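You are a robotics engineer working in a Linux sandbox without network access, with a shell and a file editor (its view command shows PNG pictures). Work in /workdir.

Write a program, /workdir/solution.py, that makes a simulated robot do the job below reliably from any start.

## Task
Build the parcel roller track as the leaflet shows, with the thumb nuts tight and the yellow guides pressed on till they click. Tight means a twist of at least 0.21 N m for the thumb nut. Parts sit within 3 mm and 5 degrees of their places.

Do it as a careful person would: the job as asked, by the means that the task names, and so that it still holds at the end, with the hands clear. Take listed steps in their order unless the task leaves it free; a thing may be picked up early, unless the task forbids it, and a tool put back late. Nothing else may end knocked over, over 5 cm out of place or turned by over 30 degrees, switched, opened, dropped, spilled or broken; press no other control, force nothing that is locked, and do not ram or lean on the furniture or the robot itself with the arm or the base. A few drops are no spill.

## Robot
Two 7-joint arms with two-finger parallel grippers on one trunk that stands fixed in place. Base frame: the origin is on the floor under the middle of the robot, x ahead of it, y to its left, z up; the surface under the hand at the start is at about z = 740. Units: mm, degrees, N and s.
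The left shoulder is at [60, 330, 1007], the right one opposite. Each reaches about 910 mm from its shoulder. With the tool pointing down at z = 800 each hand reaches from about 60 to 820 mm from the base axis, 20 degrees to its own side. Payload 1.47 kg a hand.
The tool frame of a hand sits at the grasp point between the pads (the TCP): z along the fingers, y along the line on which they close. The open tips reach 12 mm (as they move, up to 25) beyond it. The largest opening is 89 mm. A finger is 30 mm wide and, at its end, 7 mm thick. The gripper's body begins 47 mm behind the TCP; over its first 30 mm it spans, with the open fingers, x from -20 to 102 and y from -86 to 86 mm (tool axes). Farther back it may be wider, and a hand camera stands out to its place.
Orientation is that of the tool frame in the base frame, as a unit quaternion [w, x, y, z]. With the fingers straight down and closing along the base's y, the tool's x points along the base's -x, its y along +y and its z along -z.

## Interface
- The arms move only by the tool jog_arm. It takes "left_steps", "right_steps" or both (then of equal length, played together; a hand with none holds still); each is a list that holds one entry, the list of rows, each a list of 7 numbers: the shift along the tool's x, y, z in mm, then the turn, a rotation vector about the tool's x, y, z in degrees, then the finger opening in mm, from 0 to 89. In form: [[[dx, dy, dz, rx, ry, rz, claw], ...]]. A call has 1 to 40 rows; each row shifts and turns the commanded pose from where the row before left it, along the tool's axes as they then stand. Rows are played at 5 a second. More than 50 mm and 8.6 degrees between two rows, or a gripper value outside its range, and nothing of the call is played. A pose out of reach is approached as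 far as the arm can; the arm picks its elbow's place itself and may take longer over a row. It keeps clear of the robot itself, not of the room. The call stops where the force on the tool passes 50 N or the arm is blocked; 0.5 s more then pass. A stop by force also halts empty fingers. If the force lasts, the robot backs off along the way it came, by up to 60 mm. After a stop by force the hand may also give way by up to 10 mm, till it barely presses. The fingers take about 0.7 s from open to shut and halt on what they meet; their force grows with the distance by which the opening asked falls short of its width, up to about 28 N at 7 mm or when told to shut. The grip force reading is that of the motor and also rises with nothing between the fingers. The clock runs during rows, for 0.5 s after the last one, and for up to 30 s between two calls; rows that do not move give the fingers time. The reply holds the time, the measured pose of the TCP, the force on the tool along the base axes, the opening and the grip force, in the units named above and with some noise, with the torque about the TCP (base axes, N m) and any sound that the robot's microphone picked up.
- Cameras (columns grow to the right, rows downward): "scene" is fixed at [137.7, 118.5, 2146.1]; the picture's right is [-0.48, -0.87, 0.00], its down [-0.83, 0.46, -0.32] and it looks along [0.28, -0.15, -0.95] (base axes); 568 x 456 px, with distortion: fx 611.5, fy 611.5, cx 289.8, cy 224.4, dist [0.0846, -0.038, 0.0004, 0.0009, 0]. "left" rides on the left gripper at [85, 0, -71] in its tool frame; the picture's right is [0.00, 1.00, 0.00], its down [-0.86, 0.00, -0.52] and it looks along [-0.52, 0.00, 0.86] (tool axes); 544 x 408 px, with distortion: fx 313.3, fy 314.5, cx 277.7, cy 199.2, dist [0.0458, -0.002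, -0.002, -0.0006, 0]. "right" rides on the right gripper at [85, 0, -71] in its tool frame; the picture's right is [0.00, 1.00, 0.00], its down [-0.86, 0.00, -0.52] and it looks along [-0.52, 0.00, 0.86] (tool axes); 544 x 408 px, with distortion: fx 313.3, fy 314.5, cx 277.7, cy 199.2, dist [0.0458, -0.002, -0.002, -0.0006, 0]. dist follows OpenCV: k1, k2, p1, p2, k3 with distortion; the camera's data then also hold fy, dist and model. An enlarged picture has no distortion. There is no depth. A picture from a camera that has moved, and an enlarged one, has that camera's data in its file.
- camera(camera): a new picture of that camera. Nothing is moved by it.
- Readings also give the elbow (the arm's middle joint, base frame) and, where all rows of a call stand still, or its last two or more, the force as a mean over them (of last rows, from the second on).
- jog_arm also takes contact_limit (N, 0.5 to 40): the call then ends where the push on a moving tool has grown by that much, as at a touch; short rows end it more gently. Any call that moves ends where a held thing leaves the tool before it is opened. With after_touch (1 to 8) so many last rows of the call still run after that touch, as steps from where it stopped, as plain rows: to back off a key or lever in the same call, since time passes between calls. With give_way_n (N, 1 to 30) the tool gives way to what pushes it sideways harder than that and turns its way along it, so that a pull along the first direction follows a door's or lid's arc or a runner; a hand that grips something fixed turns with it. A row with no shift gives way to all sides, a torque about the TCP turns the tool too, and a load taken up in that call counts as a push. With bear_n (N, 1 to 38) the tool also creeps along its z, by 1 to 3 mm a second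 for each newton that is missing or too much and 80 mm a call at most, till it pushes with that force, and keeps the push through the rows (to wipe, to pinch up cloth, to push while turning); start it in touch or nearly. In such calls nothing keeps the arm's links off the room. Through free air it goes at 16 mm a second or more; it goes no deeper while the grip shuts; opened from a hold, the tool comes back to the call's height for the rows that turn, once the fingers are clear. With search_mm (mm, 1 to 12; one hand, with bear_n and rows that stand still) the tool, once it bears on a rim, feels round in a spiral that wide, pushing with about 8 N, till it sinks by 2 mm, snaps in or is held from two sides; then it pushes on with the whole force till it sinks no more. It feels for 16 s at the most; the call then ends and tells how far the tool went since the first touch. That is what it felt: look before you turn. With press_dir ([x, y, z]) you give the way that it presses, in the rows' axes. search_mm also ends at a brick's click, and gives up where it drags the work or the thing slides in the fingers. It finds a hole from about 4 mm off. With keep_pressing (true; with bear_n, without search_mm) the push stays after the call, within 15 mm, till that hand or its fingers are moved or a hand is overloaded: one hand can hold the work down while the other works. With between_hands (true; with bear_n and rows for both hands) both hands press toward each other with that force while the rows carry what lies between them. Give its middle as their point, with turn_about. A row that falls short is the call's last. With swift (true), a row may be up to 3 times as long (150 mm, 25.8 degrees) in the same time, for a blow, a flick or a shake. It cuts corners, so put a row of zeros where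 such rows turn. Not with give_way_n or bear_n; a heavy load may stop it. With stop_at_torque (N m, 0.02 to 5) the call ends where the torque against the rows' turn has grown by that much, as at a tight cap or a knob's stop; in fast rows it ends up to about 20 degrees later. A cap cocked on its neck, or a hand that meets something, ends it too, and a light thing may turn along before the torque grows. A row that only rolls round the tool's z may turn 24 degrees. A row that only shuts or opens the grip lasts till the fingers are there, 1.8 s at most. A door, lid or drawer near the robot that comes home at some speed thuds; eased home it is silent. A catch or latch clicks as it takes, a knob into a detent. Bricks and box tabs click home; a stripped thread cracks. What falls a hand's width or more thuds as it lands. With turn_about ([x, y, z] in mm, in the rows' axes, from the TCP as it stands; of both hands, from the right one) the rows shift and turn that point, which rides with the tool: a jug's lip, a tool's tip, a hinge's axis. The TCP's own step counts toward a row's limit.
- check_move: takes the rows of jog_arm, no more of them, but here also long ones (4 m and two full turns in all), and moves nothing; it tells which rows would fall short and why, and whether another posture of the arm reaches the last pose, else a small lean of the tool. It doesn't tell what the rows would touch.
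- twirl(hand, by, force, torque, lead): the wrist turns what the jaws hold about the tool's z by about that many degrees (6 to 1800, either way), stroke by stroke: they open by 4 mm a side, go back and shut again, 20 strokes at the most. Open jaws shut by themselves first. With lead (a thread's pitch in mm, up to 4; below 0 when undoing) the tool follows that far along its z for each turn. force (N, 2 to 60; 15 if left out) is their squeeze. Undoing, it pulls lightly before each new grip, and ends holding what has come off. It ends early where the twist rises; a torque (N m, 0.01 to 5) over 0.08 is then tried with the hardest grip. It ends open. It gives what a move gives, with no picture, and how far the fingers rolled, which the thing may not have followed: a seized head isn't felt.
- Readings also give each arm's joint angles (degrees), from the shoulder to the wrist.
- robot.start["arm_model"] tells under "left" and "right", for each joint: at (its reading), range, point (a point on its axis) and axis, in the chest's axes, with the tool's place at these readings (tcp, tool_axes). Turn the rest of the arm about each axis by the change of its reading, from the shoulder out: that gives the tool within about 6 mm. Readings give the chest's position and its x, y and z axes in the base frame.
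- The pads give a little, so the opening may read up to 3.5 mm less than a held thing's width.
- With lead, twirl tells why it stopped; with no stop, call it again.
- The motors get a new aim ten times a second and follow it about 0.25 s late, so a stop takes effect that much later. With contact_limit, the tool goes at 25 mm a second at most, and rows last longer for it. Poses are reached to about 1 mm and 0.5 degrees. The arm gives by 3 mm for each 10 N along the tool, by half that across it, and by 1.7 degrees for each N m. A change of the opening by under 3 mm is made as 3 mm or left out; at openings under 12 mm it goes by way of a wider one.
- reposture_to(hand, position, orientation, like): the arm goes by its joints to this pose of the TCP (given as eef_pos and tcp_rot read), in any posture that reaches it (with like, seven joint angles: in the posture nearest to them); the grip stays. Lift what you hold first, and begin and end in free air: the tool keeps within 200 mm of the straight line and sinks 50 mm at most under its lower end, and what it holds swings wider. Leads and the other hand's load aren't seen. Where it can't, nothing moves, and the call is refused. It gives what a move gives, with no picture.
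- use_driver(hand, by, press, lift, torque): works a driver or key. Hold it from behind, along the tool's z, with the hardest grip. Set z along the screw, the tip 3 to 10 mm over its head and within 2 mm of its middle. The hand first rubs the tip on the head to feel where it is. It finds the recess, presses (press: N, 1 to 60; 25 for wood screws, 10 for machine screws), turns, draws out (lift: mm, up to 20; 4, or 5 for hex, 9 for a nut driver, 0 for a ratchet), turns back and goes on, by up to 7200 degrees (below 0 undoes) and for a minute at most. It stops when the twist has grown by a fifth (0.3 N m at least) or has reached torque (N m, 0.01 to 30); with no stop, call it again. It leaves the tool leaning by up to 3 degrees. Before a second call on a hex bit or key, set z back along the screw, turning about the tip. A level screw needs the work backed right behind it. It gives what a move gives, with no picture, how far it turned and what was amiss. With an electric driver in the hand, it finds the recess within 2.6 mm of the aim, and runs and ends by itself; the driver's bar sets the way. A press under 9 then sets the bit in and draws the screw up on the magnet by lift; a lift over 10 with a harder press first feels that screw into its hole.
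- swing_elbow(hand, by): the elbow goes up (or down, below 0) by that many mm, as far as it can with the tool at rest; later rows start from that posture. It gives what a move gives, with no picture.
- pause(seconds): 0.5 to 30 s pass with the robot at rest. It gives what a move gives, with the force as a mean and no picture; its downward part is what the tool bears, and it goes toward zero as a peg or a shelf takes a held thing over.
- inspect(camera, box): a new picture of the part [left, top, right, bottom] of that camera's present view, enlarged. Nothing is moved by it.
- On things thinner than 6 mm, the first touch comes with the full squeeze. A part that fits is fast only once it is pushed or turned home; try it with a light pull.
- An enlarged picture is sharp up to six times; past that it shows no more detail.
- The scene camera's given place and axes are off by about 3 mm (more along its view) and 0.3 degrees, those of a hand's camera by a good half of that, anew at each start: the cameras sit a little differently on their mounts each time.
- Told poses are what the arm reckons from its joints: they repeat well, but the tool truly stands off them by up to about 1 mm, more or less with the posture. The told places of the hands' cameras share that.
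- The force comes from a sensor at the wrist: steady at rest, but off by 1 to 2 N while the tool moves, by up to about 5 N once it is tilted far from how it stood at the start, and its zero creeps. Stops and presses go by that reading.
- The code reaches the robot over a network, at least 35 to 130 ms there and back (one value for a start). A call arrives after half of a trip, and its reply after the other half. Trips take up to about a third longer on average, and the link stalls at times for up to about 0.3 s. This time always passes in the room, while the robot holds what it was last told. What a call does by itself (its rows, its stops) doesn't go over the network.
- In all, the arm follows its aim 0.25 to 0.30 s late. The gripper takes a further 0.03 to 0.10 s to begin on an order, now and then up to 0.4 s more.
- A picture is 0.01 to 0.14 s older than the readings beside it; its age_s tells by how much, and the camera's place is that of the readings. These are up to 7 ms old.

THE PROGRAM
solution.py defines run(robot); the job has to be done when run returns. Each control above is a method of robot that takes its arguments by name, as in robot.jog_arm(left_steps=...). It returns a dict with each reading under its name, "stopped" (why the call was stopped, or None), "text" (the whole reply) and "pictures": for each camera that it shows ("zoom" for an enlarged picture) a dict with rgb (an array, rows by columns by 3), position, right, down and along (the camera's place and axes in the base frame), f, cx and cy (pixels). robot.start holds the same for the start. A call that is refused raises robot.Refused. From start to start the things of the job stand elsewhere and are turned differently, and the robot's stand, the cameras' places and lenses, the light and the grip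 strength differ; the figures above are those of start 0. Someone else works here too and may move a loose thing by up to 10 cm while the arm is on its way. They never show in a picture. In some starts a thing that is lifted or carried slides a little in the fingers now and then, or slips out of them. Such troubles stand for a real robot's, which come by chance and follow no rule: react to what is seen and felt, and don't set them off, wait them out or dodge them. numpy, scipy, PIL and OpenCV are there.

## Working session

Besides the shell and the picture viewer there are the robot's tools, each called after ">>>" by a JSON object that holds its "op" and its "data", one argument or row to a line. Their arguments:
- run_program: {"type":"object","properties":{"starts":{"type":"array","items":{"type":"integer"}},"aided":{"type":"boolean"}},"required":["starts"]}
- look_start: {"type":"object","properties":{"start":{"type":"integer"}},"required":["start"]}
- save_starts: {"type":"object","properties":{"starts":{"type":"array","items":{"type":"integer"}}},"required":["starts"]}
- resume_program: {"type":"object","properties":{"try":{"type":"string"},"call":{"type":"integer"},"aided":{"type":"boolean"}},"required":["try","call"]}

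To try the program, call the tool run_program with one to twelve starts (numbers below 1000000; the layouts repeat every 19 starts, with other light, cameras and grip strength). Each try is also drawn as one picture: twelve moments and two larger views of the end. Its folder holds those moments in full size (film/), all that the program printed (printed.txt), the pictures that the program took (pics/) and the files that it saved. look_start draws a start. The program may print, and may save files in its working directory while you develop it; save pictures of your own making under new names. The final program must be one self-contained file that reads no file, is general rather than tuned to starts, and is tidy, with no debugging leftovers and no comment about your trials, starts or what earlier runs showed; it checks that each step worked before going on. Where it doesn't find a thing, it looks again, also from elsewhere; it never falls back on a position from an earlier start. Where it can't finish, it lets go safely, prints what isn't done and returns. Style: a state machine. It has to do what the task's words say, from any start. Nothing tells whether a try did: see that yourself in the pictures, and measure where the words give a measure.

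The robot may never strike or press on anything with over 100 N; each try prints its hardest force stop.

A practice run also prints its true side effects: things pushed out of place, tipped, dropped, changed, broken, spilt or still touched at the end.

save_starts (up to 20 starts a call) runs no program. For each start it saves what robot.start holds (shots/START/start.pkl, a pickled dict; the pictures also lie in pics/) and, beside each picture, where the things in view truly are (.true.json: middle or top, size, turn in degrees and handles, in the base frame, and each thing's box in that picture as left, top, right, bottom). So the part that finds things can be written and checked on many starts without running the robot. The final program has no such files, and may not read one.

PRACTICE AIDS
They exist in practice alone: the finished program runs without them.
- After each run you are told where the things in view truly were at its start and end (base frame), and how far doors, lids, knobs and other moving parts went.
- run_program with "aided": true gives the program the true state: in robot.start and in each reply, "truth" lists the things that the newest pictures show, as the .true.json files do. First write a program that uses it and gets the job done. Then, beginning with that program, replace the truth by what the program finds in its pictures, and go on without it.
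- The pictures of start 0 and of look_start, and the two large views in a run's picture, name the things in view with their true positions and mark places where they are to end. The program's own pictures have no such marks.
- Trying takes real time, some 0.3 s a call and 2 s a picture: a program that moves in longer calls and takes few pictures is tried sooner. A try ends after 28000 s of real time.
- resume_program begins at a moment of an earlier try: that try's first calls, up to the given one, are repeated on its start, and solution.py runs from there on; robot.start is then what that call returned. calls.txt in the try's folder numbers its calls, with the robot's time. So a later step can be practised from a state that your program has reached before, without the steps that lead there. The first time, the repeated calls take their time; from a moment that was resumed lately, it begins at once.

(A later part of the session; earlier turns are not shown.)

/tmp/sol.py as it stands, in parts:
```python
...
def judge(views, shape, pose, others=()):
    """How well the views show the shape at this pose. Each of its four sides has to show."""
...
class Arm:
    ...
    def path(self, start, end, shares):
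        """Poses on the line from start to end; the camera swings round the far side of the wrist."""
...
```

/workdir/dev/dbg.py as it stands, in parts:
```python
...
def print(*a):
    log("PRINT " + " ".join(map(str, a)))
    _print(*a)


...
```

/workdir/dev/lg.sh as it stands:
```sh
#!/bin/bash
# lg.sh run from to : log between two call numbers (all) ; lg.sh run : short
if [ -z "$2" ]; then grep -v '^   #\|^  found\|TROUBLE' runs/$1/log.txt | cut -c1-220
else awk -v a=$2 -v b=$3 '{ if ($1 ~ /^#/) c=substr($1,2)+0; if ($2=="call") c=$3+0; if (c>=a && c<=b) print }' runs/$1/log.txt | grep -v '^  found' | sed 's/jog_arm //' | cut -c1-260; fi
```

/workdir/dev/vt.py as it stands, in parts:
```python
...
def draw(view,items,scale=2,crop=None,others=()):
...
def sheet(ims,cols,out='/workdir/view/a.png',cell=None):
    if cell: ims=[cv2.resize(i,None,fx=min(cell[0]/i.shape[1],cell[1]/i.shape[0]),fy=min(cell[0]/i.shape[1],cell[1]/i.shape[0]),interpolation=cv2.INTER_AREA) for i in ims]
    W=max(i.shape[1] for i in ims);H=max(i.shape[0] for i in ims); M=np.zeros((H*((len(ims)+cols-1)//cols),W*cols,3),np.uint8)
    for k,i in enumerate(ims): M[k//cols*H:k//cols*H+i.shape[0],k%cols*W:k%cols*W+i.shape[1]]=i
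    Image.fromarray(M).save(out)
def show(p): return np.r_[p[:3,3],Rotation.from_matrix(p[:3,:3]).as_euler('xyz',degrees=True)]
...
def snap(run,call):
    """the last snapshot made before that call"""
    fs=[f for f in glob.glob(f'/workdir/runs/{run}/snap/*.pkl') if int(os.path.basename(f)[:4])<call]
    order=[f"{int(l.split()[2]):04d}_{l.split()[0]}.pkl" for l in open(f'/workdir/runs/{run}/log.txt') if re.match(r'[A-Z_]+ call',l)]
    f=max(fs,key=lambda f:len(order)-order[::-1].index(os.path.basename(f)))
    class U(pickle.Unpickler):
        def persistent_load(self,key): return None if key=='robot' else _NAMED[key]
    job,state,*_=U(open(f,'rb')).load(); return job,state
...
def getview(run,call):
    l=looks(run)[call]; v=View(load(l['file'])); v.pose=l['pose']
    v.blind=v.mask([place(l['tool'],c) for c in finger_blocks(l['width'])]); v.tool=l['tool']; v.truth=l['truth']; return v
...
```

View /workdir/view/a.png

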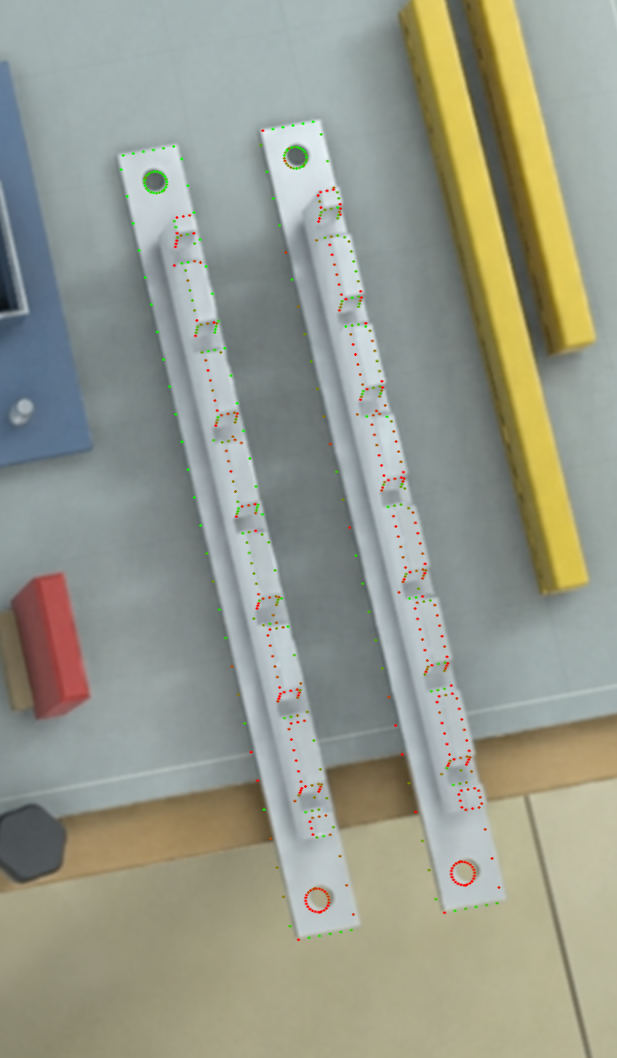

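```bash
cd /workdir; dev/lg.sh 019_start11 275 297 | sed 's/stopped in row.*/STOP/' | cut -c1-200; python - <<'E'
import sys; sys.path.insert(0,'/workdir/dev')
from vt import *
ims=[]
for run,call in(('019_start11',277),('019_start11',279),('019_start11',285),('019_start11',293),('019_start4',207),('019_start4',329)):
    v=getview(run,call); job,state=snap(run,call); sh=job.part.lie.shape
    pose=v.tool@job.held if job.held is not None else snap(run,call+1)[0].part.pose
    if job.held is None: sh=snap(run,call+1)[0].part.lie.shape
    print(call,state,show(pose),judge([v],sh,pose).match)
    ims.append(draw(v,[(sh,pose)],1))
sheet(ims,3)
E
```

```text
   #275 t=461.1 r n=3  p=[755.5, -68.9, 857.5] F=[0.2, 0.1, -0.9] T=[0.0, -0.01, -0.02] w=0.0  
CHOOSE call 275 t=461 cpu=50 slot 14 side guide
LOOK call 275 t=461 cpu=50 slot 15 side guide
  plan PLACE right cost 1.2 open 34.0 tool-in-part [-0.0, -0.0, 23.0, 180.0, 0.0, 0.0] grip [701.1, -558.2, 773.5, 180.0, 0.0, -9.0] goal [618.4, -70.2, 796.4, 0.0, -0.0, 89.9] slack 36,97
   #276 t=465.0 r n=16  p=[691.8, -544.0, 906.9] F=[0.4, -0.5, -0.7] T=[0.04, 0.03, -0.02] w=88.7  
   #277 camera right
  closely side guide lie 2 match 0.42/51 [702.0, -558.7, 750.5, -0.0, 0.0, -9.0] from [705.9, -559.3, 750.5, -0.0, 0.0, -9.0]
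APPROACH call 277 t=465 cpu=50 slot 15 side guide
  plan TURN_OVER right cost -1.2 open 34.0 tool-in-part [-75.0, -0.0, 19.0, 180.0, 0.0, 0.0] grip [627.9, -547.0, 769.5, 180.0, 0.0, -9.0] goal [450.0, 0.0, 950.0, 90.0, 0.0, 0.0] slack 108,388
   #278 t=467.8 r n=9  p=[628.4, -546.4, 825.2] F=[-0.1, 0.1, -0.2] T=[-0.02, -0.01, -0.01] w=33.7  
   #279 camera right
  closely side guide lie 2 match 0.25/81 [701.9, -559.1, 750.5, 0.0, 0.0, -8.6] from [701.8, -559.8, 750.5, -0.0, 0.0, -9.0]
GRIP call 279 t=468 cpu=50 slot 15 side guide
   #280 t=469.1 r n=3  p=[627.6, -548.1, 790.8] F=[-0.1, -0.3, 0.0] T=[0.05, -0.02, -0.01] w=33.7  
   #281 t=470.9 r n=6 {'contact_limit': 4.0} p=[628.1, -548.6, 769.2] F=[-0.3, 0.1, -0.3] T=[-0.01, -0.05, -0.02] w=33.7  
   #282 t=472.3 r n=2  p=[628.2, -548.6, 769.3] F=[-0.1, 0.3, 0.1] T=[0.01, 0.04, -0.02] w=13.7  
TURN_OVER call 282 t=472 cpu=50 slot 15 side guide
   #283 t=473.9 r n=5  p=[628.1, -547.9, 840.1] F=[-0.2, -0.2, -0.6] T=[0.04, 0.0, -0.03] w=13.7  
   #284 t=479.1 r n=23  p=[375.4, -18.4, 949.1] F=[-1.6, 2.1, -0.1] T=[-0.03, 0.12, -0.31] w=13.7  
   #285 camera right
  held [0.17, 0.37] change [-0.0, -0.6, -0.6, 0.0, -3.2, 0.0] pose [449.9, 0.9, 948.3, 89.8, 0.1, -3.3]
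   #286 t=482.8 l n=15  p=[529.8, 88.5, 948.4] F=[-0.4, 0.5, -0.4] T=[-0.07, 0.07, -0.03] w=88.7  
   #287 t=484.2 l n=4  p=[527.6, 48.8, 947.8] F=[-0.3, 0.5, -0.4] T=[-0.08, 0.07, -0.04] w=45.2  
   #288 t=487.0 l n=11 {'contact_limit': 4.0} p=[525.1, 19.1, 947.8] F=[-0.4, 0.3, -0.2] T=[-0.04, 0.07, -0.02] w=45.2  
   #289 t=488.4 l n=2  p=[525.2, 19.2, 948.1] F=[-0.3, 0.4, 1.4] T=[-0.02, 0.17, -0.1] w=13.7  
   #290 t=489.8 r n=2  p=[375.6, -18.7, 948.8] F=[-1.2, 2.0, 0.5] T=[-0.02, 0.08, -0.25] w=50.0  
   #291 t=494.2 r n=19  p=[260.8, -520.2, 999.5] F=[0.1, 0.1, -0.1] T=[-0.01, 0.01, -0.02] w=50.0  
SET_DOWN call 291 t=494 cpu=50 slot 15 side guide
   #292 t=500.4 l n=23  p=[634.1, 181.5, 806.7] F=[-0.3, -0.1, -0.2] T=[-0.03, -0.04, 0.0] w=13.7  
   #293 camera left
  held [0.21, 0.25] change [0.0, 0.0, 0.0, 0.0, 0.0, 0.0] pose [634.3, 255.6, 784.1, 0.1, -0.1, -90.2]
   #294 t=501.5 l n=2  p=[634.2, 181.5, 807.0] F=[-0.4, 0.0, -0.3] T=[-0.04, -0.05, -0.01] w=13.7  
   #295 t=505.7 l n=19 {'contact_limit': 3.0} p=[635.1, 181.4, 778.0] F=[-0.2, -0.8, 0.5] T=[0.19, -0.08, -0.06] w=13.7 STOP
   #296 t=507.1 l n=2  p=[635.0, 181.6, 778.0] F=[-0.4, -0.1, -0.3] T=[0.01, -0.06, -0.01] w=19.6  
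   #297 t=508.5 l n=4  p=[635.1, 182.1, 823.3] F=[-0.4, -0.1, -0.3] T=[0.01, -0.06, -0.02] w=19.6  
CHOOSE call 297 t=508 cpu=51 slot 15 side guide
LOOK call 297 t=508 cpu=51 slot 15 side guide
  plan PLACE left cost 1.6 open 34.0 tool-in-part [0.0, -0.0, 23.0, 180.0, 0.0, 0.0] grip [635.2, 255.8, 782.5, 180.0, 0.0, -90.2] goal [618.4, -70.2, 796.4, -0.0, 0.0, -90.1] slack 135,26
277 State.LOOK [ 701.98 -558.67  750.5    -0.      0.     -8.97] 0.42076747403195275
279 State.APPROACH [ 701.91 -559.11  750.5     0.      0.     -8.63] 0.2949621863979492
285 State.TURN_OVER [449.89   0.27 948.94  89.84   0.08  -0.1 ] 0.055743884178553915
293 State.SET_DOWN [634.34 255.64 784.05   0.08  -0.05 -90.16] 0.10021757862226617Traceback (most recent call last):
  File "<stdin>", line 5, in <module>
  File "/workdir/dev/vt.py", line 64, in getview
    l=looks(run)[call]; v=View(load(l['file'])); v.pose=l['pose']
      ~~~~~~~~~~^^^^^^
KeyError: 207
```

View /workdir/view/a.png

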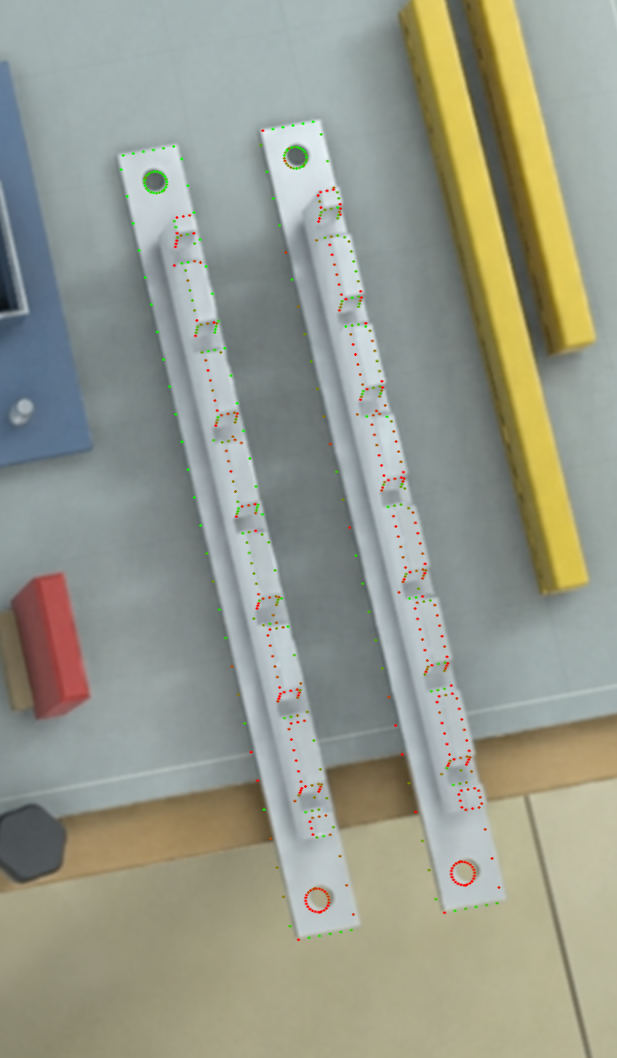

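```bash
cd /workdir; ls dev dev/src runs | head -100; wc -l dev/src/*.py; cat dev/conf.json; nproc
```

```text
dev:
a1.py
a2.py
a3.py
a4.py
a5.py
build.sh
c1.py
cam.py
conf.json
dbg.py
e1.py
e2.py
e3.py
e4.py
e5.py
ed.py
f1.py
lg.sh
lib0.py
lib1.py
m1.py
mm.py
src
sum.py
times.py
vt.py

dev/src:
00_head.py
10_shapes.py
20_vision.py
25_table.py
30_survey.py
40_arm.py
50_plan.py
60_job.py

runs:
002_start0
003_start0
004_start11
004_start4
005_start0
006_start0
007_start1
008_start0
009_start0
010_start7
011_start7
012_start7
013_start1
013_start11
013_start16
013_start18
013_start4
013_start6
015_start7
016_start1
016_start11
016_start14
016_start4
017_start0
017_start2
017_start3
017_start9
018_start0
018_start3
019_start1
019_start11
019_start4
019_start9
   84 dev/src/00_head.py
  271 dev/src/10_shapes.py
  248 dev/src/20_vision.py
  109 dev/src/25_table.py
  166 dev/src/30_survey.py
  219 dev/src/40_arm.py
  217 dev/src/50_plan.py
  475 dev/src/60_job.py
 1789 total
{"troubles": 6, "skip_tighten": true, "clock": 750}
2
```

```bash
cd /workdir/dev/src; cat 00_head.py 10_shapes.py
```

```text
"""Builds the parcel roller track: rails, thumb nuts, rollers, side guides and end stop.

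Things are found by fitting the edges of their models to the pictures, roughly in the scene
camera and then finely in a hand camera. The job is a state machine (class Job). Lengths are in
mm, angles in degrees and forces in N; a pose is a 4 x 4 matrix, in the base frame unless stated.
"""
import itertools
import math
import re
from dataclasses import dataclass, replace
from enum import Enum, auto
from functools import cached_property, lru_cache

import cv2
import numpy as np
from scipy.optimize import linear_sum_assignment
from scipy.spatial import ConvexHull
from scipy.spatial.transform import Rotation

TABLE_Z, MAT_Z, BED_Z = 740.0, 749.0, 756.0


# --------------------------------------------------------------------------------------------
# Poses
# --------------------------------------------------------------------------------------------

def make_pose(position, axes):
    pose = np.eye(4)
    pose[:3, :3], pose[:3, 3] = axes, position
    return pose


def shift(x=0.0, y=0.0, z=0.0):
    return make_pose((x, y, z), np.eye(3))


def turn(x=0.0, y=0.0, z=0.0):
    """The pose that turns by the rotation vector (x, y, z)."""
    return make_pose((0, 0, 0), cv2.Rodrigues(np.radians([x, y, z]))[0])


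def twist(six):
    return shift(*six[:3]) @ turn(*six[3:])


def untwist(pose):
    return np.r_[pose[:3, 3], Rotation.from_matrix(pose[:3, :3]).as_rotvec(degrees=True)]


def invert(pose):
    return make_pose(-pose[:3, :3].T @ pose[:3, 3], pose[:3, :3].T)


def place(pose, points):
    return np.asarray(points, float) @ pose[:3, :3].T + pose[:3, 3]


def raised(pose, by):
    return shift(z=by) @ pose


def heading_of(vector):
    return math.degrees(math.atan2(vector[1], vector[0]))


def wrap(angle, period=360.0):
    return (angle + period / 2) % period - period / 2


def levelled(pose):
    """The pose with its z set upright."""
    return shift(*pose[:3, 3]) @ turn(z=heading_of(pose[:3, 0]))


def angle_between(a, b):
    return math.degrees(math.acos(max(-1.0, min(1.0, float(np.dot(a, b))))))


def apart(a, b):
    return float(np.linalg.norm(a[:3, 3] - b[:3, 3]))


def ramp(value, zero, one):
    return np.clip((value - zero) / (one - zero), 0.0, 1.0)
# --------------------------------------------------------------------------------------------
# Models of the things
# --------------------------------------------------------------------------------------------

METAL, BLACK, YELLOW, RED, BLUE, WHITE, SHADE = range(7)


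def block(xs, ys, zs):
    return np.array(list(itertools.product(xs, ys, zs)), float)


def lathe(profile, at=(0.0, 0.0), sides=24, lobes=0.0):
    """Corners of a round body along z from (radius, z) pairs; lobes is the height of six ribs."""
    angle = np.arange(sides) * 2 * np.pi / sides
    ribs = lobes * np.cos(6 * angle)
    return np.vstack([np.c_[at[0] + (r + ribs) * np.cos(angle), at[1] + (r + ribs) * np.sin(angle),
                            np.full(sides, z)] for r, z in profile])


class Solid:
    """A convex piece of a thing, in one paint."""

    def __init__(self, paint, corners):
        self.paint, self.corners = paint, np.asarray(corners, float)
        self.hull = ConvexHull(self.corners)
        planes = np.unique(self.hull.equations.round(4), axis=0)
        self.normals, self.offsets = planes[:, :3], planes[:, 3]

    def depth(self, points):
        """How far outside the points lie; below 0 is inside."""
        return (points @ self.normals.T + self.offsets).max(axis=-1)

    def hides(self, eye, points):
        at_eye = self.normals @ eye + self.offsets + 0.04
        fall = at_eye - (points @ self.normals.T + self.offsets + 0.04)
        crossing = at_eye / np.where(np.abs(fall) < 1e-9, 1e-9, fall)
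        enters = np.where(fall > -1e-9, crossing, 0.0).max(axis=1).clip(min=0.0)
        leaves = np.where(fall <= -1e-9, crossing, 1.0).min(axis=1).clip(max=1.0)
        return enters < leaves

    def cover(self, points, up, margin):
        """How far the points have to go along up for all to stay clear of the solid by margin."""
        rate = self.normals @ up
        rate[np.abs(rate) < 1e-6] = 1e-6
        crossing = (margin - self.offsets - points @ self.normals.T) / rate
        enters, leaves = crossing[:, rate < 0].max(axis=1), crossing[:, rate > 0].min(axis=1)
        return leaves[enters < leaves].max(initial=-np.inf)

    def edge_samples(self):
        """Rows of: point, step along the edge, the normals of its two faces, paint."""
        rows, normals, facets = [], self.hull.equations[:, :3], self.hull.simplices
        for a, neighbours in enumerate(self.hull.neighbors):
            for b in neighbours[neighbours > a]:
                if normals[a] @ normals[b] < 0.9999:
                    start, end = self.corners[np.intersect1d(facets[a], facets[b])]
                    count = math.ceil(np.linalg.norm(end - start) ** 0.6 / 1.2)
                    step = (end - start) / count
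                    rows += [np.r_[start + (k + 0.5) * step, step, normals[a], normals[b],
                                   self.paint] for k in range(count)]
        return np.array(rows)


class Shape:
    """A thing as a union of convex solids."""

    def __init__(self, solids):
        self.solids = solids
        self.corners = np.vstack([solid.corners for solid in solids])
        self.low, self.high = self.corners.min(axis=0), self.corners.max(axis=0)
        self.size = self.high - self.low
        self.box = block(*zip(self.low, self.high))

    @cached_property
    def edges(self):
        """Samples of the edges that are not buried in another solid."""
        kept = []
        for solid in self.solids:
            rows = solid.edge_samples()
            for other in self.solids:
                if other is not solid:
                    rows = rows[other.depth(rows[:, :3]) > 0.03]
            kept.append(rows)
        return np.vstack(kept)

    @cached_property
    def skin(self):
        """Points on the shape, about 4 mm apart along its edges."""
        points = np.vstack([self.corners, self.edges[:, :3]])
        return points[np.unique((points / 4).round(), axis=0, return_index=True)[1]]

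    def moved(self, pose):
        return Shape([Solid(solid.paint, place(pose, solid.corners)) for solid in self.solids])

    def laid(self, rotation):
        """The shape turned, with its origin in the middle of its box."""
        turned = self.moved(rotation)
        return turned.moved(shift(*-(turned.low + turned.high) / 2))


STUD_X, STUD_Y, STUD_HEIGHT, SOCKET_X = 152.0, 66.0, 17.0, 152.0
NOTCH_XS = 38.0 * np.arange(-3, 4)
MAT_RANGES = ((-451, 451), (-231, 131))     # along the bed's x and y, as it lies at the start
TABLE_RANGES = ((-640, 600), (-265, 230))
LEAFLET_RANGES = ((-300, 300), (145, 545))


def room_shape():
    """The table, the mat and the leaflet's tent, in the frame of the bed at the start."""
    table, (front, back) = TABLE_Z - BED_Z, LEAFLET_RANGES[1]
    return Shape([Solid(SHADE, block((-1000, 1000), (-400, 800), (-60, table))),
                  Solid(SHADE, block(*MAT_RANGES, (table, MAT_Z - BED_Z))),
                  Solid(WHITE, [(x, y, z) for x in LEAFLET_RANGES[0]
                                for y, z in ((front, table), ((front + back) / 2, 140), (back, table))])])


def bed_shape():
    """The bed; its origin is the middle of its top and x runs along the arrow."""
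    solids = [Solid(BLUE, block((-180, 180), (-85, 85), (-7, 0))),
              Solid(WHITE, block((-60, 20), (-8, 8), (0.1, 0.2))),
              Solid(WHITE, [(x, y, z) for x, y in ((18, -22.5), (18, 22.5), (60, 0))
                            for z in (0.1, 0.2)]),
              Solid(BLUE, block((SOCKET_X - 9.4, SOCKET_X + 9.4), (-28.4, 28.4), (-1, 19.7))),
              Solid(METAL, block((SOCKET_X - 9.5, SOCKET_X + 9.5), (-28.5, 28.5), (19.8, 19.9)))]
    for at in itertools.product((-STUD_X, STUD_X), (-STUD_Y, STUD_Y)):
        solids.append(Solid(METAL, lathe([(3.9, -1), (3.9, STUD_HEIGHT - 0.7)], at, sides=12)))
    return Shape(solids)


def rail_shape():
    solids = [Solid(METAL, block((-166, 166), (-13, 13), (0, 4))),
              Solid(METAL, block((-128, 128), (-4, 4), (2, 19)))]
    walls = np.r_[-128.0, NOTCH_XS, 128.0]
    for left, right in zip(walls, walls[1:]):
        start, end = float(left > -128), float(right < 128)
        solids.append(Solid(METAL, np.vstack([
            block((left + 3.3 * start, right - 3.3 * end), (-4, 4), (2, 26)),
            block((left + 6.3 * start, right - 6.3 * end), (-4, 4), (34,))])))
    for x in (-STUD_X, STUD_X):
        solids.append(Solid(SHADE, lathe([(4.8, 4.1), (4.8, 4.2)], (x, 0), sides=12)))
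    return Shape(solids)


def nut_shape():
    return Shape([Solid(BLACK, lathe([(8.6, 0), (8.6, 20)])),
                  Solid(BLACK, lathe([(12.7, 17.5), (14.85, 23.5), (14.85, 33.7), (13.5, 37)],
                                     sides=36, lobes=0.8))])


def roller_shape():
    solids = [Solid(METAL, lathe([(11.55, -56), (12.55, -55), (12.55, 55), (11.55, 56)]))]
    for end in (-1, 1):
        solids += [Solid(BLACK, lathe([(5, 55.5 * end), (5, 60.5 * end), (4.5, 61 * end)], sides=12)),
                   Solid(METAL, lathe([(2.85, 60.5 * end), (2.85, 71 * end)], sides=12))]
    return Shape(solids).moved(turn(y=90))


def guide_shape():
    return Shape([Solid(YELLOW, block((-127.7, 127.7), (-6.7, 6.7), (0, 21)))])


def stop_shape():
    return Shape([Solid(RED, np.vstack([block((-25, 25), (-6, 6), (-29, 29)),
                                        block((-23.5, 23.5), (-4.5, 4.5), (-31, 31))]))])


def tip_reach(opening):
    """How far the finger tips stand beyond the TCP."""
    return float(np.interp(opening, (0, 20, 35, 45, 60, 89), (23.9, 24.8, 24.2, 23.1, 20.7, 12.0)))


def finger_blocks(opening):
    """Corners of the fingers' tips, shanks and links, in the tool frame."""
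    inner, tip = opening / 2, tip_reach(opening)
    pieces = []
    for side in (-1, 1):
        def slab(thickness, *heights):
            return block((-15, 15), (side * inner, side * (inner + thickness)), heights)
        pieces += [slab(6.5, tip, tip - 18), slab(12, tip - 17, tip - 40),
                   np.vstack([slab(16, tip - 38), slab(48 - inner / 4, tip - 68)])]
    return pieces


@lru_cache
def hand_points(opening):
    """Points on the fingers, the gripper's body, its camera and the wrist, in the tool frame."""
    pieces = finger_blocks(opening) + [block((-20, 20), (-60, 60), (-47, -110)),
                                       block((20, 102), (-18, 18), (-50, -95)),
                                       block((-45, 45), (-45, 45), (-110, -250))]
    shape = Shape([Solid(BLACK, corners) for corners in pieces])
    return np.vstack([shape.corners, shape.skin])


def open_finger_tips():
    """The outline of the fully open finger tips that a hand camera sees, in the tool frame."""
    solids = []
    for side in (-1, 1):
        solids += [Solid(BLACK, block((-0.7, 14.3), (side * 46.3, side * 52.45), (-5.4, 11.55))),
                   Solid(BLACK, block((-14.7, 13.3), (side * 44.45, side * 47.3), (-21.4, 11.05)))]
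    shape = Shape(solids).moved(invert(CAMERA_TILT) @ shift(0.42, 0, -0.69))
    x, _, z = place(CAMERA_TILT, shape.edges[:, :3]).T
    shape.edges = shape.edges[(z > -5) | ((x < -2) & (z > -20))]
    return shape


CAMERA_TILT = turn(y=-31.2)
CAMERA_IN_TOOL = shift(85, 0, -71) @ CAMERA_TILT @ turn(z=90)
OPEN_FINGER_TIPS = open_finger_tips()
ROOM, BED = room_shape(), bed_shape()
CHOCKS = Shape([Solid(SHADE, block((-29, 29), (-18, 18), (-12.3, -4.7)))])      # under a roller


@dataclass(frozen=True, eq=False)
class Lie:
    """A way in which a part can rest. Its z is up, and the fingers close on it along y."""
    shape: Shape
    roll: float             # about x, from the upright lie to this one
    width: float            # between the pads
    depth: float            # of the finger tips under its top
    spots: tuple = (0,)     # along x, where it may be gripped
    ways: tuple = (0,)      # headings to try, from that of its look from above
    list_angle: float = 0   # about x, by which it leans at rest
    is_round: bool = False


def make_lie(shape, rotation, *rest, **named):
    return Lie(shape.laid(turn(z=rotation[2]) @ turn(*rotation[:2])), rotation[0], *rest, **named)


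@dataclass(frozen=True, eq=False)
class Kind:
    name: str
    paint: int
    lies: tuple             # the upright one first
    bar: tuple              # length and width of its look from above, and that look's height
    entry: float            # how far it sinks between first meeting its place and resting there
    proud: float            # how much too high it rests until it is made fast
    pecks: tuple            # steps along x and y and about z by which to feel for its place

    @property
    def upright(self):
        return self.lies[0]

    @property
    def is_long(self):
        return self.upright.shape.size[0] > 100


RAIL_SPOTS = (0, -19, 19, -57, 57, -95, 95)
GUIDE_SPOTS = (0, -25, 25, -50, 50, -75, 75)
RAIL = Kind("rail", METAL,
            (make_lie(rail_shape(), (0, 0, 0), 8, 24, RAIL_SPOTS),
             make_lie(rail_shape(), (90, 0, 0), 34, 23, RAIL_SPOTS, (0, 180), list_angle=16.7)),
            (332, 26, 753), 17, 0, (1.2, 1.2, 0.4))
NUT = Kind("thumb nut", BLACK,
           (make_lie(nut_shape(), (0, 0, 0), 31, 13, ways=(0, 30), is_round=True),
            make_lie(nut_shape(), (0, 90, 0), 31, 22, (5,), tuple(range(0, 360, 30))),
            make_lie(nut_shape(), (0, 180, 0), 31, 30, ways=(0, 30), is_round=True)),
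           (26, 26, 774), 6, 7, (1.5, 1.5, 0))
ROLLER = Kind("roller", METAL,
              (make_lie(roller_shape(), (0, 0, 0), 25, 16, (0, -15, 15, -30, 30)),),
              (113, 25, 762), 15, 0, (1.2, 1.5, 0))
GUIDE = Kind("side guide", YELLOW,
             (make_lie(guide_shape(), (0, 0, 0), 14, 12, GUIDE_SPOTS),
              make_lie(guide_shape(), (90, 0, 0), 21, 11, GUIDE_SPOTS),
              make_lie(guide_shape(), (180, 0, 0), 14, 16, GUIDE_SPOTS, ways=())),
             (256, 14, 760), 4, 1.3, (0, 1.3, 0.5))
STOP = Kind("end stop", RED,
            (make_lie(stop_shape(), (0, 0, 0), 12, 22, ways=(0, 90)),
             make_lie(stop_shape(), (0, 90, 0), 12, 22, (0, 15), (0, 90)),
             make_lie(stop_shape(), (90, 0, 90), 50, 10, (0, 15), (0, 45, 90, 135))),
            (50, 14, 775), 20, 0, (1.3, 1.3, 0))
```

```bash
cd /workdir/dev/src; cat 20_vision.py 25_table.py
```

```text
# --------------------------------------------------------------------------------------------
# Vision: fitting models to pictures
# --------------------------------------------------------------------------------------------

def sample(image, uv):
    flat = uv.reshape(len(uv), -1, 2).astype(np.float32)
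    values = cv2.remap(image, flat, None, cv2.INTER_LINEAR, borderMode=cv2.BORDER_REPLICATE)
    return values.reshape(uv.shape[:-1] + image.shape[2:])


def edge_field(rgb):
    """Per pixel the doubled direction of the colour gradient; its length nears 1 at an edge."""
    level = cv2.blur(rgb.mean(axis=2), (5, 5))[..., None] + 15.0
    gx, gy = (cv2.Sobel(rgb, cv2.CV_32F, *order) / (8 * level) for order in ((1, 0), (0, 1)))
    xx, yy, xy = (gx * gx).sum(axis=2), (gy * gy).sum(axis=2), (gx * gy).sum(axis=2)
    total = xx + yy + 6 * np.median(xx + yy) + 0.03 ** 2
    return np.dstack([(xx - yy) / total, 2 * xy / total]).astype(np.float32)


def paint_field(rgb):
    """Per pixel how well it matches each paint, from 0 to 1."""
    red, green, blue = np.moveaxis(np.log(rgb + 3.0), 2, 0)
    warm, cool = red - green + 0.1, blue - green
    tinge = np.maximum(np.abs(warm), np.abs(cool))
    light = rgb.max(axis=2)
    mat = light[(tinge < 0.1) & (light > 55)]
    light = light / (np.percentile(mat, 40) if mat.size > 500 else 100.0)
    grey = ramp(tinge, 0.36, 0.22)
    paints = {METAL: grey * ramp(light, 0.25, 0.45),
              BLACK: ramp(light, 0.72, 0.52) * ramp(tinge, 0.6, 0.35) * ramp(cool - warm, 0.5, 0.3),
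              YELLOW: ramp(cool, -0.8, -1.1) * ramp(warm, 0.75, 0.55),
              RED: ramp(warm, 0.55, 0.85) * ramp(cool, -0.75, -0.45),
              BLUE: ramp(cool - warm, 0.2, 0.4),
              WHITE: grey * ramp(light, 0.8, 1.1),
              SHADE: ramp(light, 1.3, 0.8)}
    return np.dstack([paints[paint] for paint in sorted(paints)]).astype(np.float32)


@dataclass
class Outline:
    """The edges of a shape that one view shows."""
    view: "View"
    points: np.ndarray      # in the shape's frame
    normals: np.ndarray     # in the picture, pointing away from the shape
    weights: np.ndarray
    paints: np.ndarray
    rim: np.ndarray         # on the silhouette, as opposed to a crease

    def pixels(self, pose):
        return self.view.pixel(place(pose, self.points))

    def slopes(self, pose):
        """How the pixels move with each of the pose's six freedoms."""
        here = self.pixels(pose)
        return np.stack([(self.pixels(pose @ twist(step)) - here) / 0.05
                         for step in 0.05 * np.eye(6)], axis=-1)

    def paint_match(self, uv):
        """Whether the paint lies inside the edge and, at a rim, not outside. uv is (n, k, 2)."""
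        height, width, count = self.view.paints.shape
        found = []
        for side in (-2.0, 2.0):
            u, v = np.moveaxis(np.rint(uv + side * self.normals[:, None]).astype(int), -1, 0)
            index = (v.clip(0, height - 1) * width + u.clip(0, width - 1)) * count
            found.append(self.view.paints.ravel()[index + self.paints[:, None]])
        plain = self.rim & (self.paints != METAL) & (self.paints != SHADE)
        return (0.1 + 0.9 * found[0]) * (1.0 - 0.6 * plain[:, None] * found[1])

    def response(self, uv):
        """How well the picture shows each edge at the pixels uv, from 0 to 1."""
        edges = sample(self.view.edges, uv)
        nx, ny = self.normals[:, :1], self.normals[:, 1:]
        along_normal = edges[..., 0] * (nx * nx - ny * ny) + edges[..., 1] * 2 * nx * ny
        return along_normal.clip(min=0.0) * self.paint_match(uv)

    def nearest_edges(self, pose, radius):
        """The best edge within radius pixels of each sample: its pixel and its quality."""
        offsets = np.arange(-radius - 1, radius + 1.01, 0.5)
        line = self.pixels(pose)[:, None] + offsets[:, None] * self.normals[:, None]
        sideways = self.normals[:, None, ::-1] * (1, -1)
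        colour = sum(sample(self.view.rgb, line + s * sideways) for s in (-1, 0, 1)) / 3
        slope = np.linalg.norm(colour[:, 2:] - colour[:, :-2], axis=2)
        before, peak, after = slope[:, :-2], slope[:, 1:-1], slope[:, 2:]
        line, offsets = line[:, 2:-2], offsets[2:-2]
        quality = peak / (peak + 0.06 * colour[:, 2:-2].mean(axis=2) + 1.5) * self.response(line)
        quality *= (peak >= before) & (peak > after)
        best = np.arange(len(line)), (quality * np.exp(-(offsets / radius) ** 2)).argmax(axis=1)
        bend = np.minimum(before[best] - 2 * peak[best] + after[best], -1e-6)
        finer = (0.25 * (before[best] - after[best]) / bend).clip(-0.25, 0.25)
        return line[best] + finer[:, None] * self.normals, quality[best]


class View:
    """A picture with its camera. blind marks the pixels that show the robot itself."""

    def __init__(self, picture):
        self.pose = make_pose(picture["position"],
                              np.c_[picture["right"], picture["down"], picture["along"]])
        self.focus = np.array([picture["f"], picture.get("fy", picture["f"])], float)
        self.centre = np.array([picture["cx"], picture["cy"]], float) - 0.5
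        self.dist = picture.get("dist")
        self.rgb = cv2.GaussianBlur(np.asarray(picture["rgb"], np.float32), (0, 0), 0.7)
        self.blind = np.zeros(self.rgb.shape[:2], np.uint8)

    @cached_property
    def edges(self):
        return edge_field(self.rgb)

    @cached_property
    def paints(self):
        return paint_field(self.rgb)

    def pixel(self, points):
        """Where points of the base frame show; those behind the camera land far outside."""
        local = (points - self.pose[:3, 3]) @ self.pose[:3, :3]
        flat = (local[..., :2] / local[..., 2:].clip(min=1.0)).clip(-2.0, 2.0)
        if self.dist is not None:
            k1, k2, p1, p2, k3 = self.dist
            x, y = flat[..., 0], flat[..., 1]
            r2 = x * x + y * y
            gain = 1 + r2 * (k1 + r2 * (k2 + r2 * k3))
            flat = np.stack([x * gain + 2 * p1 * x * y + p2 * (r2 + 2 * x * x),
                             y * gain + p1 * (r2 + 2 * y * y) + 2 * p2 * x * y], axis=-1)
        return self.centre + self.focus * flat

    def shows(self, uv, margin=4):
        height, width = self.blind.shape
        u, v = np.moveaxis(np.rint(uv).astype(int), -1, 0)
        inside = (u >= margin) & (u < width - margin) & (v >= margin) & (v < height - margin)
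        return inside & (self.blind[v.clip(0, height - 1), u.clip(0, width - 1)] == 0)

    def mask(self, bodies):
        """The pixels that convex bodies, given by their corners, cover; with a small margin."""
        covered = np.zeros_like(self.blind)
        for corners in bodies:
            cv2.fillConvexPoly(covered, cv2.convexHull(self.pixel(corners).round().astype(np.int32)), 1)
        return cv2.dilate(covered, np.ones((9, 9)))

    def outline(self, shape, pose, others=()):
        """The visible edges of the shape; others holds the (shape, pose) pairs that may hide it."""
        rows, eye = shape.edges, place(invert(pose), self.pose[:3, 3])
        sight = eye - rows[:, :3]
        sight /= np.linalg.norm(sight, axis=1, keepdims=True)
        first, second = (sight * rows[:, 6:9]).sum(axis=1), (sight * rows[:, 9:12]).sum(axis=1)
        rim = first * second <= 0
        sharp = ((rows[:, 6:9] * rows[:, 9:12]).sum(axis=1) < 0.85) & (rows[:, 12] != BLACK)
        keep = np.where(sharp, np.maximum(first, second) > 0.35, rim)
        keep &= self.shows(self.pixel(place(pose, rows[:, :3])))
        rows, rim = rows[keep], rim[keep]
        for other, other_pose in [(shape, pose), *others]:
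            to_other = invert(other_pose)
            eye, points = place(to_other, self.pose[:3, 3]), place(to_other @ pose, rows[:, :3])
            seen = ~np.any([solid.hides(eye, points) for solid in other.solids], axis=0)
            rows, rim = rows[seen], rim[seen]
        here = self.pixel(place(pose, rows[:, :3]))
        run = self.pixel(place(pose, rows[:, :3] + rows[:, 3:6])) - here
        outward = self.pixel(place(pose, rows[:, :3] + rows[:, 6:9] + rows[:, 9:12])) - here
        length = np.linalg.norm(run, axis=1) + 1e-9
        normals = run[:, ::-1] * (1, -1) / length[:, None]
        normals *= np.where((normals * outward).sum(axis=1) < 0, -1, 1)[:, None]
        weights = np.minimum(length / 4, 1) * np.where(rim, 1, 0.8) * unstacked(here, normals, length, rim)
        keep = weights > 0
        return Outline(self, rows[keep, :3], normals[keep], weights[keep],
                       rows[keep, 12].astype(int), rim[keep])


def unstacked(uv, normals, lengths, rim):
    """Weights that let edges too close to tell apart count once, as the outermost rim among them."""
    tangents = normals[:, ::-1] * (1, -1)
    outside = uv @ normals.T - (uv * normals).sum(axis=1)
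    along = uv @ tangents.T - (uv * tangents).sum(axis=1)
    alike = normals @ normals.T
    twins = (np.abs(outside) < 2.5) & (np.abs(along) <= lengths / 2 + 1e-6) & (np.abs(alike) > 0.9)
    keep = ~(twins & rim & (~rim[:, None] | ((outside < -0.01) & (alike > 0)))).any(axis=1)
    return keep / (twins & keep).sum(axis=1).clip(min=1)


@dataclass
class Fit:
    pose: np.ndarray
    match: float        # the share of the expected edges that the pictures show
    amount: float       # how many edge samples were expected


def outlines_of(views, shape, pose, others):
    near = [(other, at) for other, at in others
            if apart(at, pose) < 100 + (other.size.max() + shape.size.max()) / 2]
    return [o for o in (view.outline(shape, pose, near) for view in views) if len(o.points)]


def judge(views, shape, pose, others=()):
    """How well the views show the shape at this pose. Each of its four sides has to show."""
    shown, amounts = np.zeros(4), np.zeros(4)
    for outline in outlines_of(views, shape, pose, others):
        here = outline.pixels(pose)
        target, quality = outline.nearest_edges(pose, 1.5)
        seen = np.sqrt(quality) * np.exp(-((target - here) ** 2).sum(axis=1) / 1.5 ** 2)
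        lengthwise = (outline.pixels(pose @ shift(x=1)) - here).mean(axis=0)
        angles = np.degrees(np.arctan2(*outline.normals.T[::-1])) - heading_of(lengthwise)
        sides = np.rint(angles / 90).astype(int) % 4
        shown += np.bincount(sides, outline.weights * seen, 4)
        amounts += np.bincount(sides, outline.weights, 4)
    if not amounts.any():
        return Fit(pose, 0.0, 0.0)
    shares = np.log(shown / amounts.clip(min=1e-6) + 0.05)
    return Fit(pose, math.exp(np.average(shares, weights=amounts.clip(max=8))) - 0.05, amounts.sum())


def search(view, shape, pose, spans, others=()):
    """The best pose on grids that reach spans along each of the six freedoms, two at a time."""
    outlines = outlines_of([view], shape, pose, others)
    if not outlines:
        return pose
    outline, best = outlines[0], np.zeros(6)
    slopes, grids = outline.slopes(pose), {}
    for axis in np.flatnonzero(spans):
        pixels = spans[axis] * np.percentile(np.linalg.norm(slopes[..., axis], axis=1), 80)
        grids[axis] = np.linspace(-spans[axis], spans[axis], 2 * int(min(pixels / 1.4, 14)) + 3)
    pairs = [pair for pair in ((1, 5), (0, 1), (2, 4), (0, 2), (0, 5)) if set(pair) <= set(grids)]
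    for pair in (pairs or [tuple(grids)]) * 2:
        values = np.array(list(itertools.product(*(grids[axis] for axis in pair))))
        trials = np.tile(best, (len(values), 1))
        trials[:, pair] = values
        turns = Rotation.from_rotvec(trials[:, 3:], degrees=True).as_matrix()
        points = (turns @ outline.points.T).transpose(2, 0, 1) + trials[:, :3]
        scores = outline.weights @ outline.response(view.pixel(place(pose, points)))
        scores *= 1 - 0.03 * ((values / np.take(spans, pair)) ** 2).sum(axis=1)
        best = trials[scores.argmax()]
    return pose @ twist(best)


def refine(views, shape, pose, spread, others=(), prior=None):
    """Pulls the model's edges onto the pictures'. spread is the doubt in prior's six freedoms."""
    to_prior = invert(pose if prior is None else prior)
    stiffness = np.diag(1.0 / np.square(spread))
    for radius in (3.0, 2.0, 1.5):
        outlines = outlines_of(views, shape, pose, others)
        targets = [outline.nearest_edges(pose, radius) for outline in outlines]
        for _ in range(3):
            normal, pull = stiffness.copy(), -stiffness @ untwist(to_prior @ pose)
            for outline, (target, quality) in zip(outlines, targets):
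                miss = ((target - outline.pixels(pose)) * outline.normals).sum(axis=1)
                slopes = np.einsum("ni,nij->nj", outline.normals, outline.slopes(pose))
                weights = outline.weights * quality / (1 + (miss / (0.35 * radius)) ** 2)
                normal += slopes.T @ (slopes * weights[:, None])
                pull += slopes.T @ (weights * miss)
            pose = pose @ twist(np.linalg.solve(normal, pull))
    return judge(views, shape, pose, others)
# --------------------------------------------------------------------------------------------
# What is known of the table
# --------------------------------------------------------------------------------------------

@dataclass(eq=False)
class Part:
    """A loose part. pose is that of its lie's shape."""
    kind: Kind
    lie: Lie
    pose: np.ndarray


@dataclass(eq=False)
class Slot:
    """A place on the bed. Its poses are in the bed's frame."""
    kind: Kind
    home: np.ndarray
    found: np.ndarray = None    # where its part was last seen; None while it is empty
    engaged: bool = False       # whether making it fast has begun
    done: bool = False
    tries: int = 0


def make_slots():
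    """All places in the leaflet's order; within a step the far side and the arrow's head first."""
    sides, across = (STUD_Y, -STUD_Y), turn(z=90)
    return [*(Slot(RAIL, shift(0, y, 17)) for y in sides),
            *(Slot(NUT, shift(x, y, 22.5)) for x in (STUD_X, -STUD_X) for y in sides),
            *(Slot(ROLLER, shift(x, 0, 22) @ across) for x in NOTCH_XS[::-1]),
            *(Slot(GUIDE, shift(0, y, 39.5)) for y in sides),
            Slot(STOP, shift(SOCKET_X, 0, 31) @ across)]


def within(ranges, point):
    return all(low <= value <= high for (low, high), value in zip(ranges, point))


def overlap(things, points, margin):
    """How far the points have to rise to clear the (shape, pose) pairs; below 0 they are clear."""
    most = -np.inf
    for shape, pose in things:
        to_shape = invert(pose)
        local, reach = place(to_shape, points), margin + 1 + 60 * math.hypot(*to_shape[:2, 2])
        near = local[np.all((local > shape.low - (reach, reach, np.inf))
                            & (local < shape.high + (reach, reach, 200)), axis=1)]
        if len(near):
            most = max(most, *(solid.cover(near, to_shape[:3, 2], margin) for solid in shape.solids))
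    return most


class Table:
    """The poses of the room, the bed, the parts laid on it and the loose parts."""

    def __init__(self, bed):
        self.room = self.bed = bed
        self.slots, self.loose, self.chocks = make_slots(), [], []
        self.track = BED        # the bed with the rails that lie on it

    def slots_of(self, kind):
        return [slot for slot in self.slots if slot.kind is kind]

    def empty_slots(self, kind):
        return [slot for slot in self.slots_of(kind) if slot.found is None]

    def laid(self, *kinds, but=None):
        return [(slot.kind.upright.shape, self.bed @ slot.found) for slot in self.slots
                if slot.found is not None and slot is not but and (slot.kind in kinds or not kinds)]

    def assembly(self, but=None):
        return [(BED, self.bed), *self.laid(but=but)]

    def things(self, but=None):
        """All that a hand has to stay clear of, but for one slot's or one loose part."""
        rollers = [levelled(part.pose) for part in self.loose if part.kind is ROLLER]
        return [(ROOM, self.room), *self.assembly(but),
                *((CHOCKS, pose) for pose in self.chocks + rollers),
                *((part.lie.shape, part.pose) for part in self.loose if part is not but)]

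    def record(self, slot, found):
        slot.found = found
        if slot.kind is RAIL and found is not None:
            slot.found = shift(*found[:2, 3], slot.home[2, 3]) @ turn(z=heading_of(found[:3, 0]))
        if slot.kind is RAIL:
            rails = [shape.moved(invert(self.bed) @ pose) for shape, pose in self.laid(RAIL)]
            self.track = Shape([solid for shape in (BED, *rails) for solid in shape.solids])

    def seat(self, slot):
        """Where the slot's part belongs in the bed's frame, given how its rails truly lie."""
        rails = [rail for rail in self.slots_of(RAIL)
                 if slot.kind is ROLLER or (slot.kind is GUIDE and rail.home[1, 3] == slot.home[1, 3])]
        offsets = [untwist(rail.found @ invert(rail.home)) for rail in rails]
        return twist(np.mean(offsets, axis=0)) @ slot.home if rails else slot.home

    def misfit(self, slot, found):
        """By how much a part is off its seat: sideways, in height and in angle."""
        off, axis = invert(self.seat(slot)) @ found, 2 if slot.kind is NUT else 0
        return math.hypot(*off[:2, 3]), off[2, 3], angle_between(off[:3, axis], np.eye(3)[axis])

    def is_sunk(self, shape, pose):
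        return overlap([(ROOM, self.room), (BED, self.bed)], place(pose, shape.corners), 0.0) > 5

    def rested(self, lie, pose):
        """The lie, level at the pose's place and heading, on what lies under its middle line."""
        pose = levelled(pose) @ turn(x=lie.list_angle)
        bottom = place(pose, lie.shape.corners)[:, 2].min()
        line = place(pose, np.outer(np.linspace(-0.4, 0.4, 41), lie.shape.size * (1, 0, 0)))
        line[:, 2] = bottom
        return raised(pose, max(TABLE_Z - bottom,
                                overlap([(ROOM, self.room), *self.assembly()], line, 0.0)))
```

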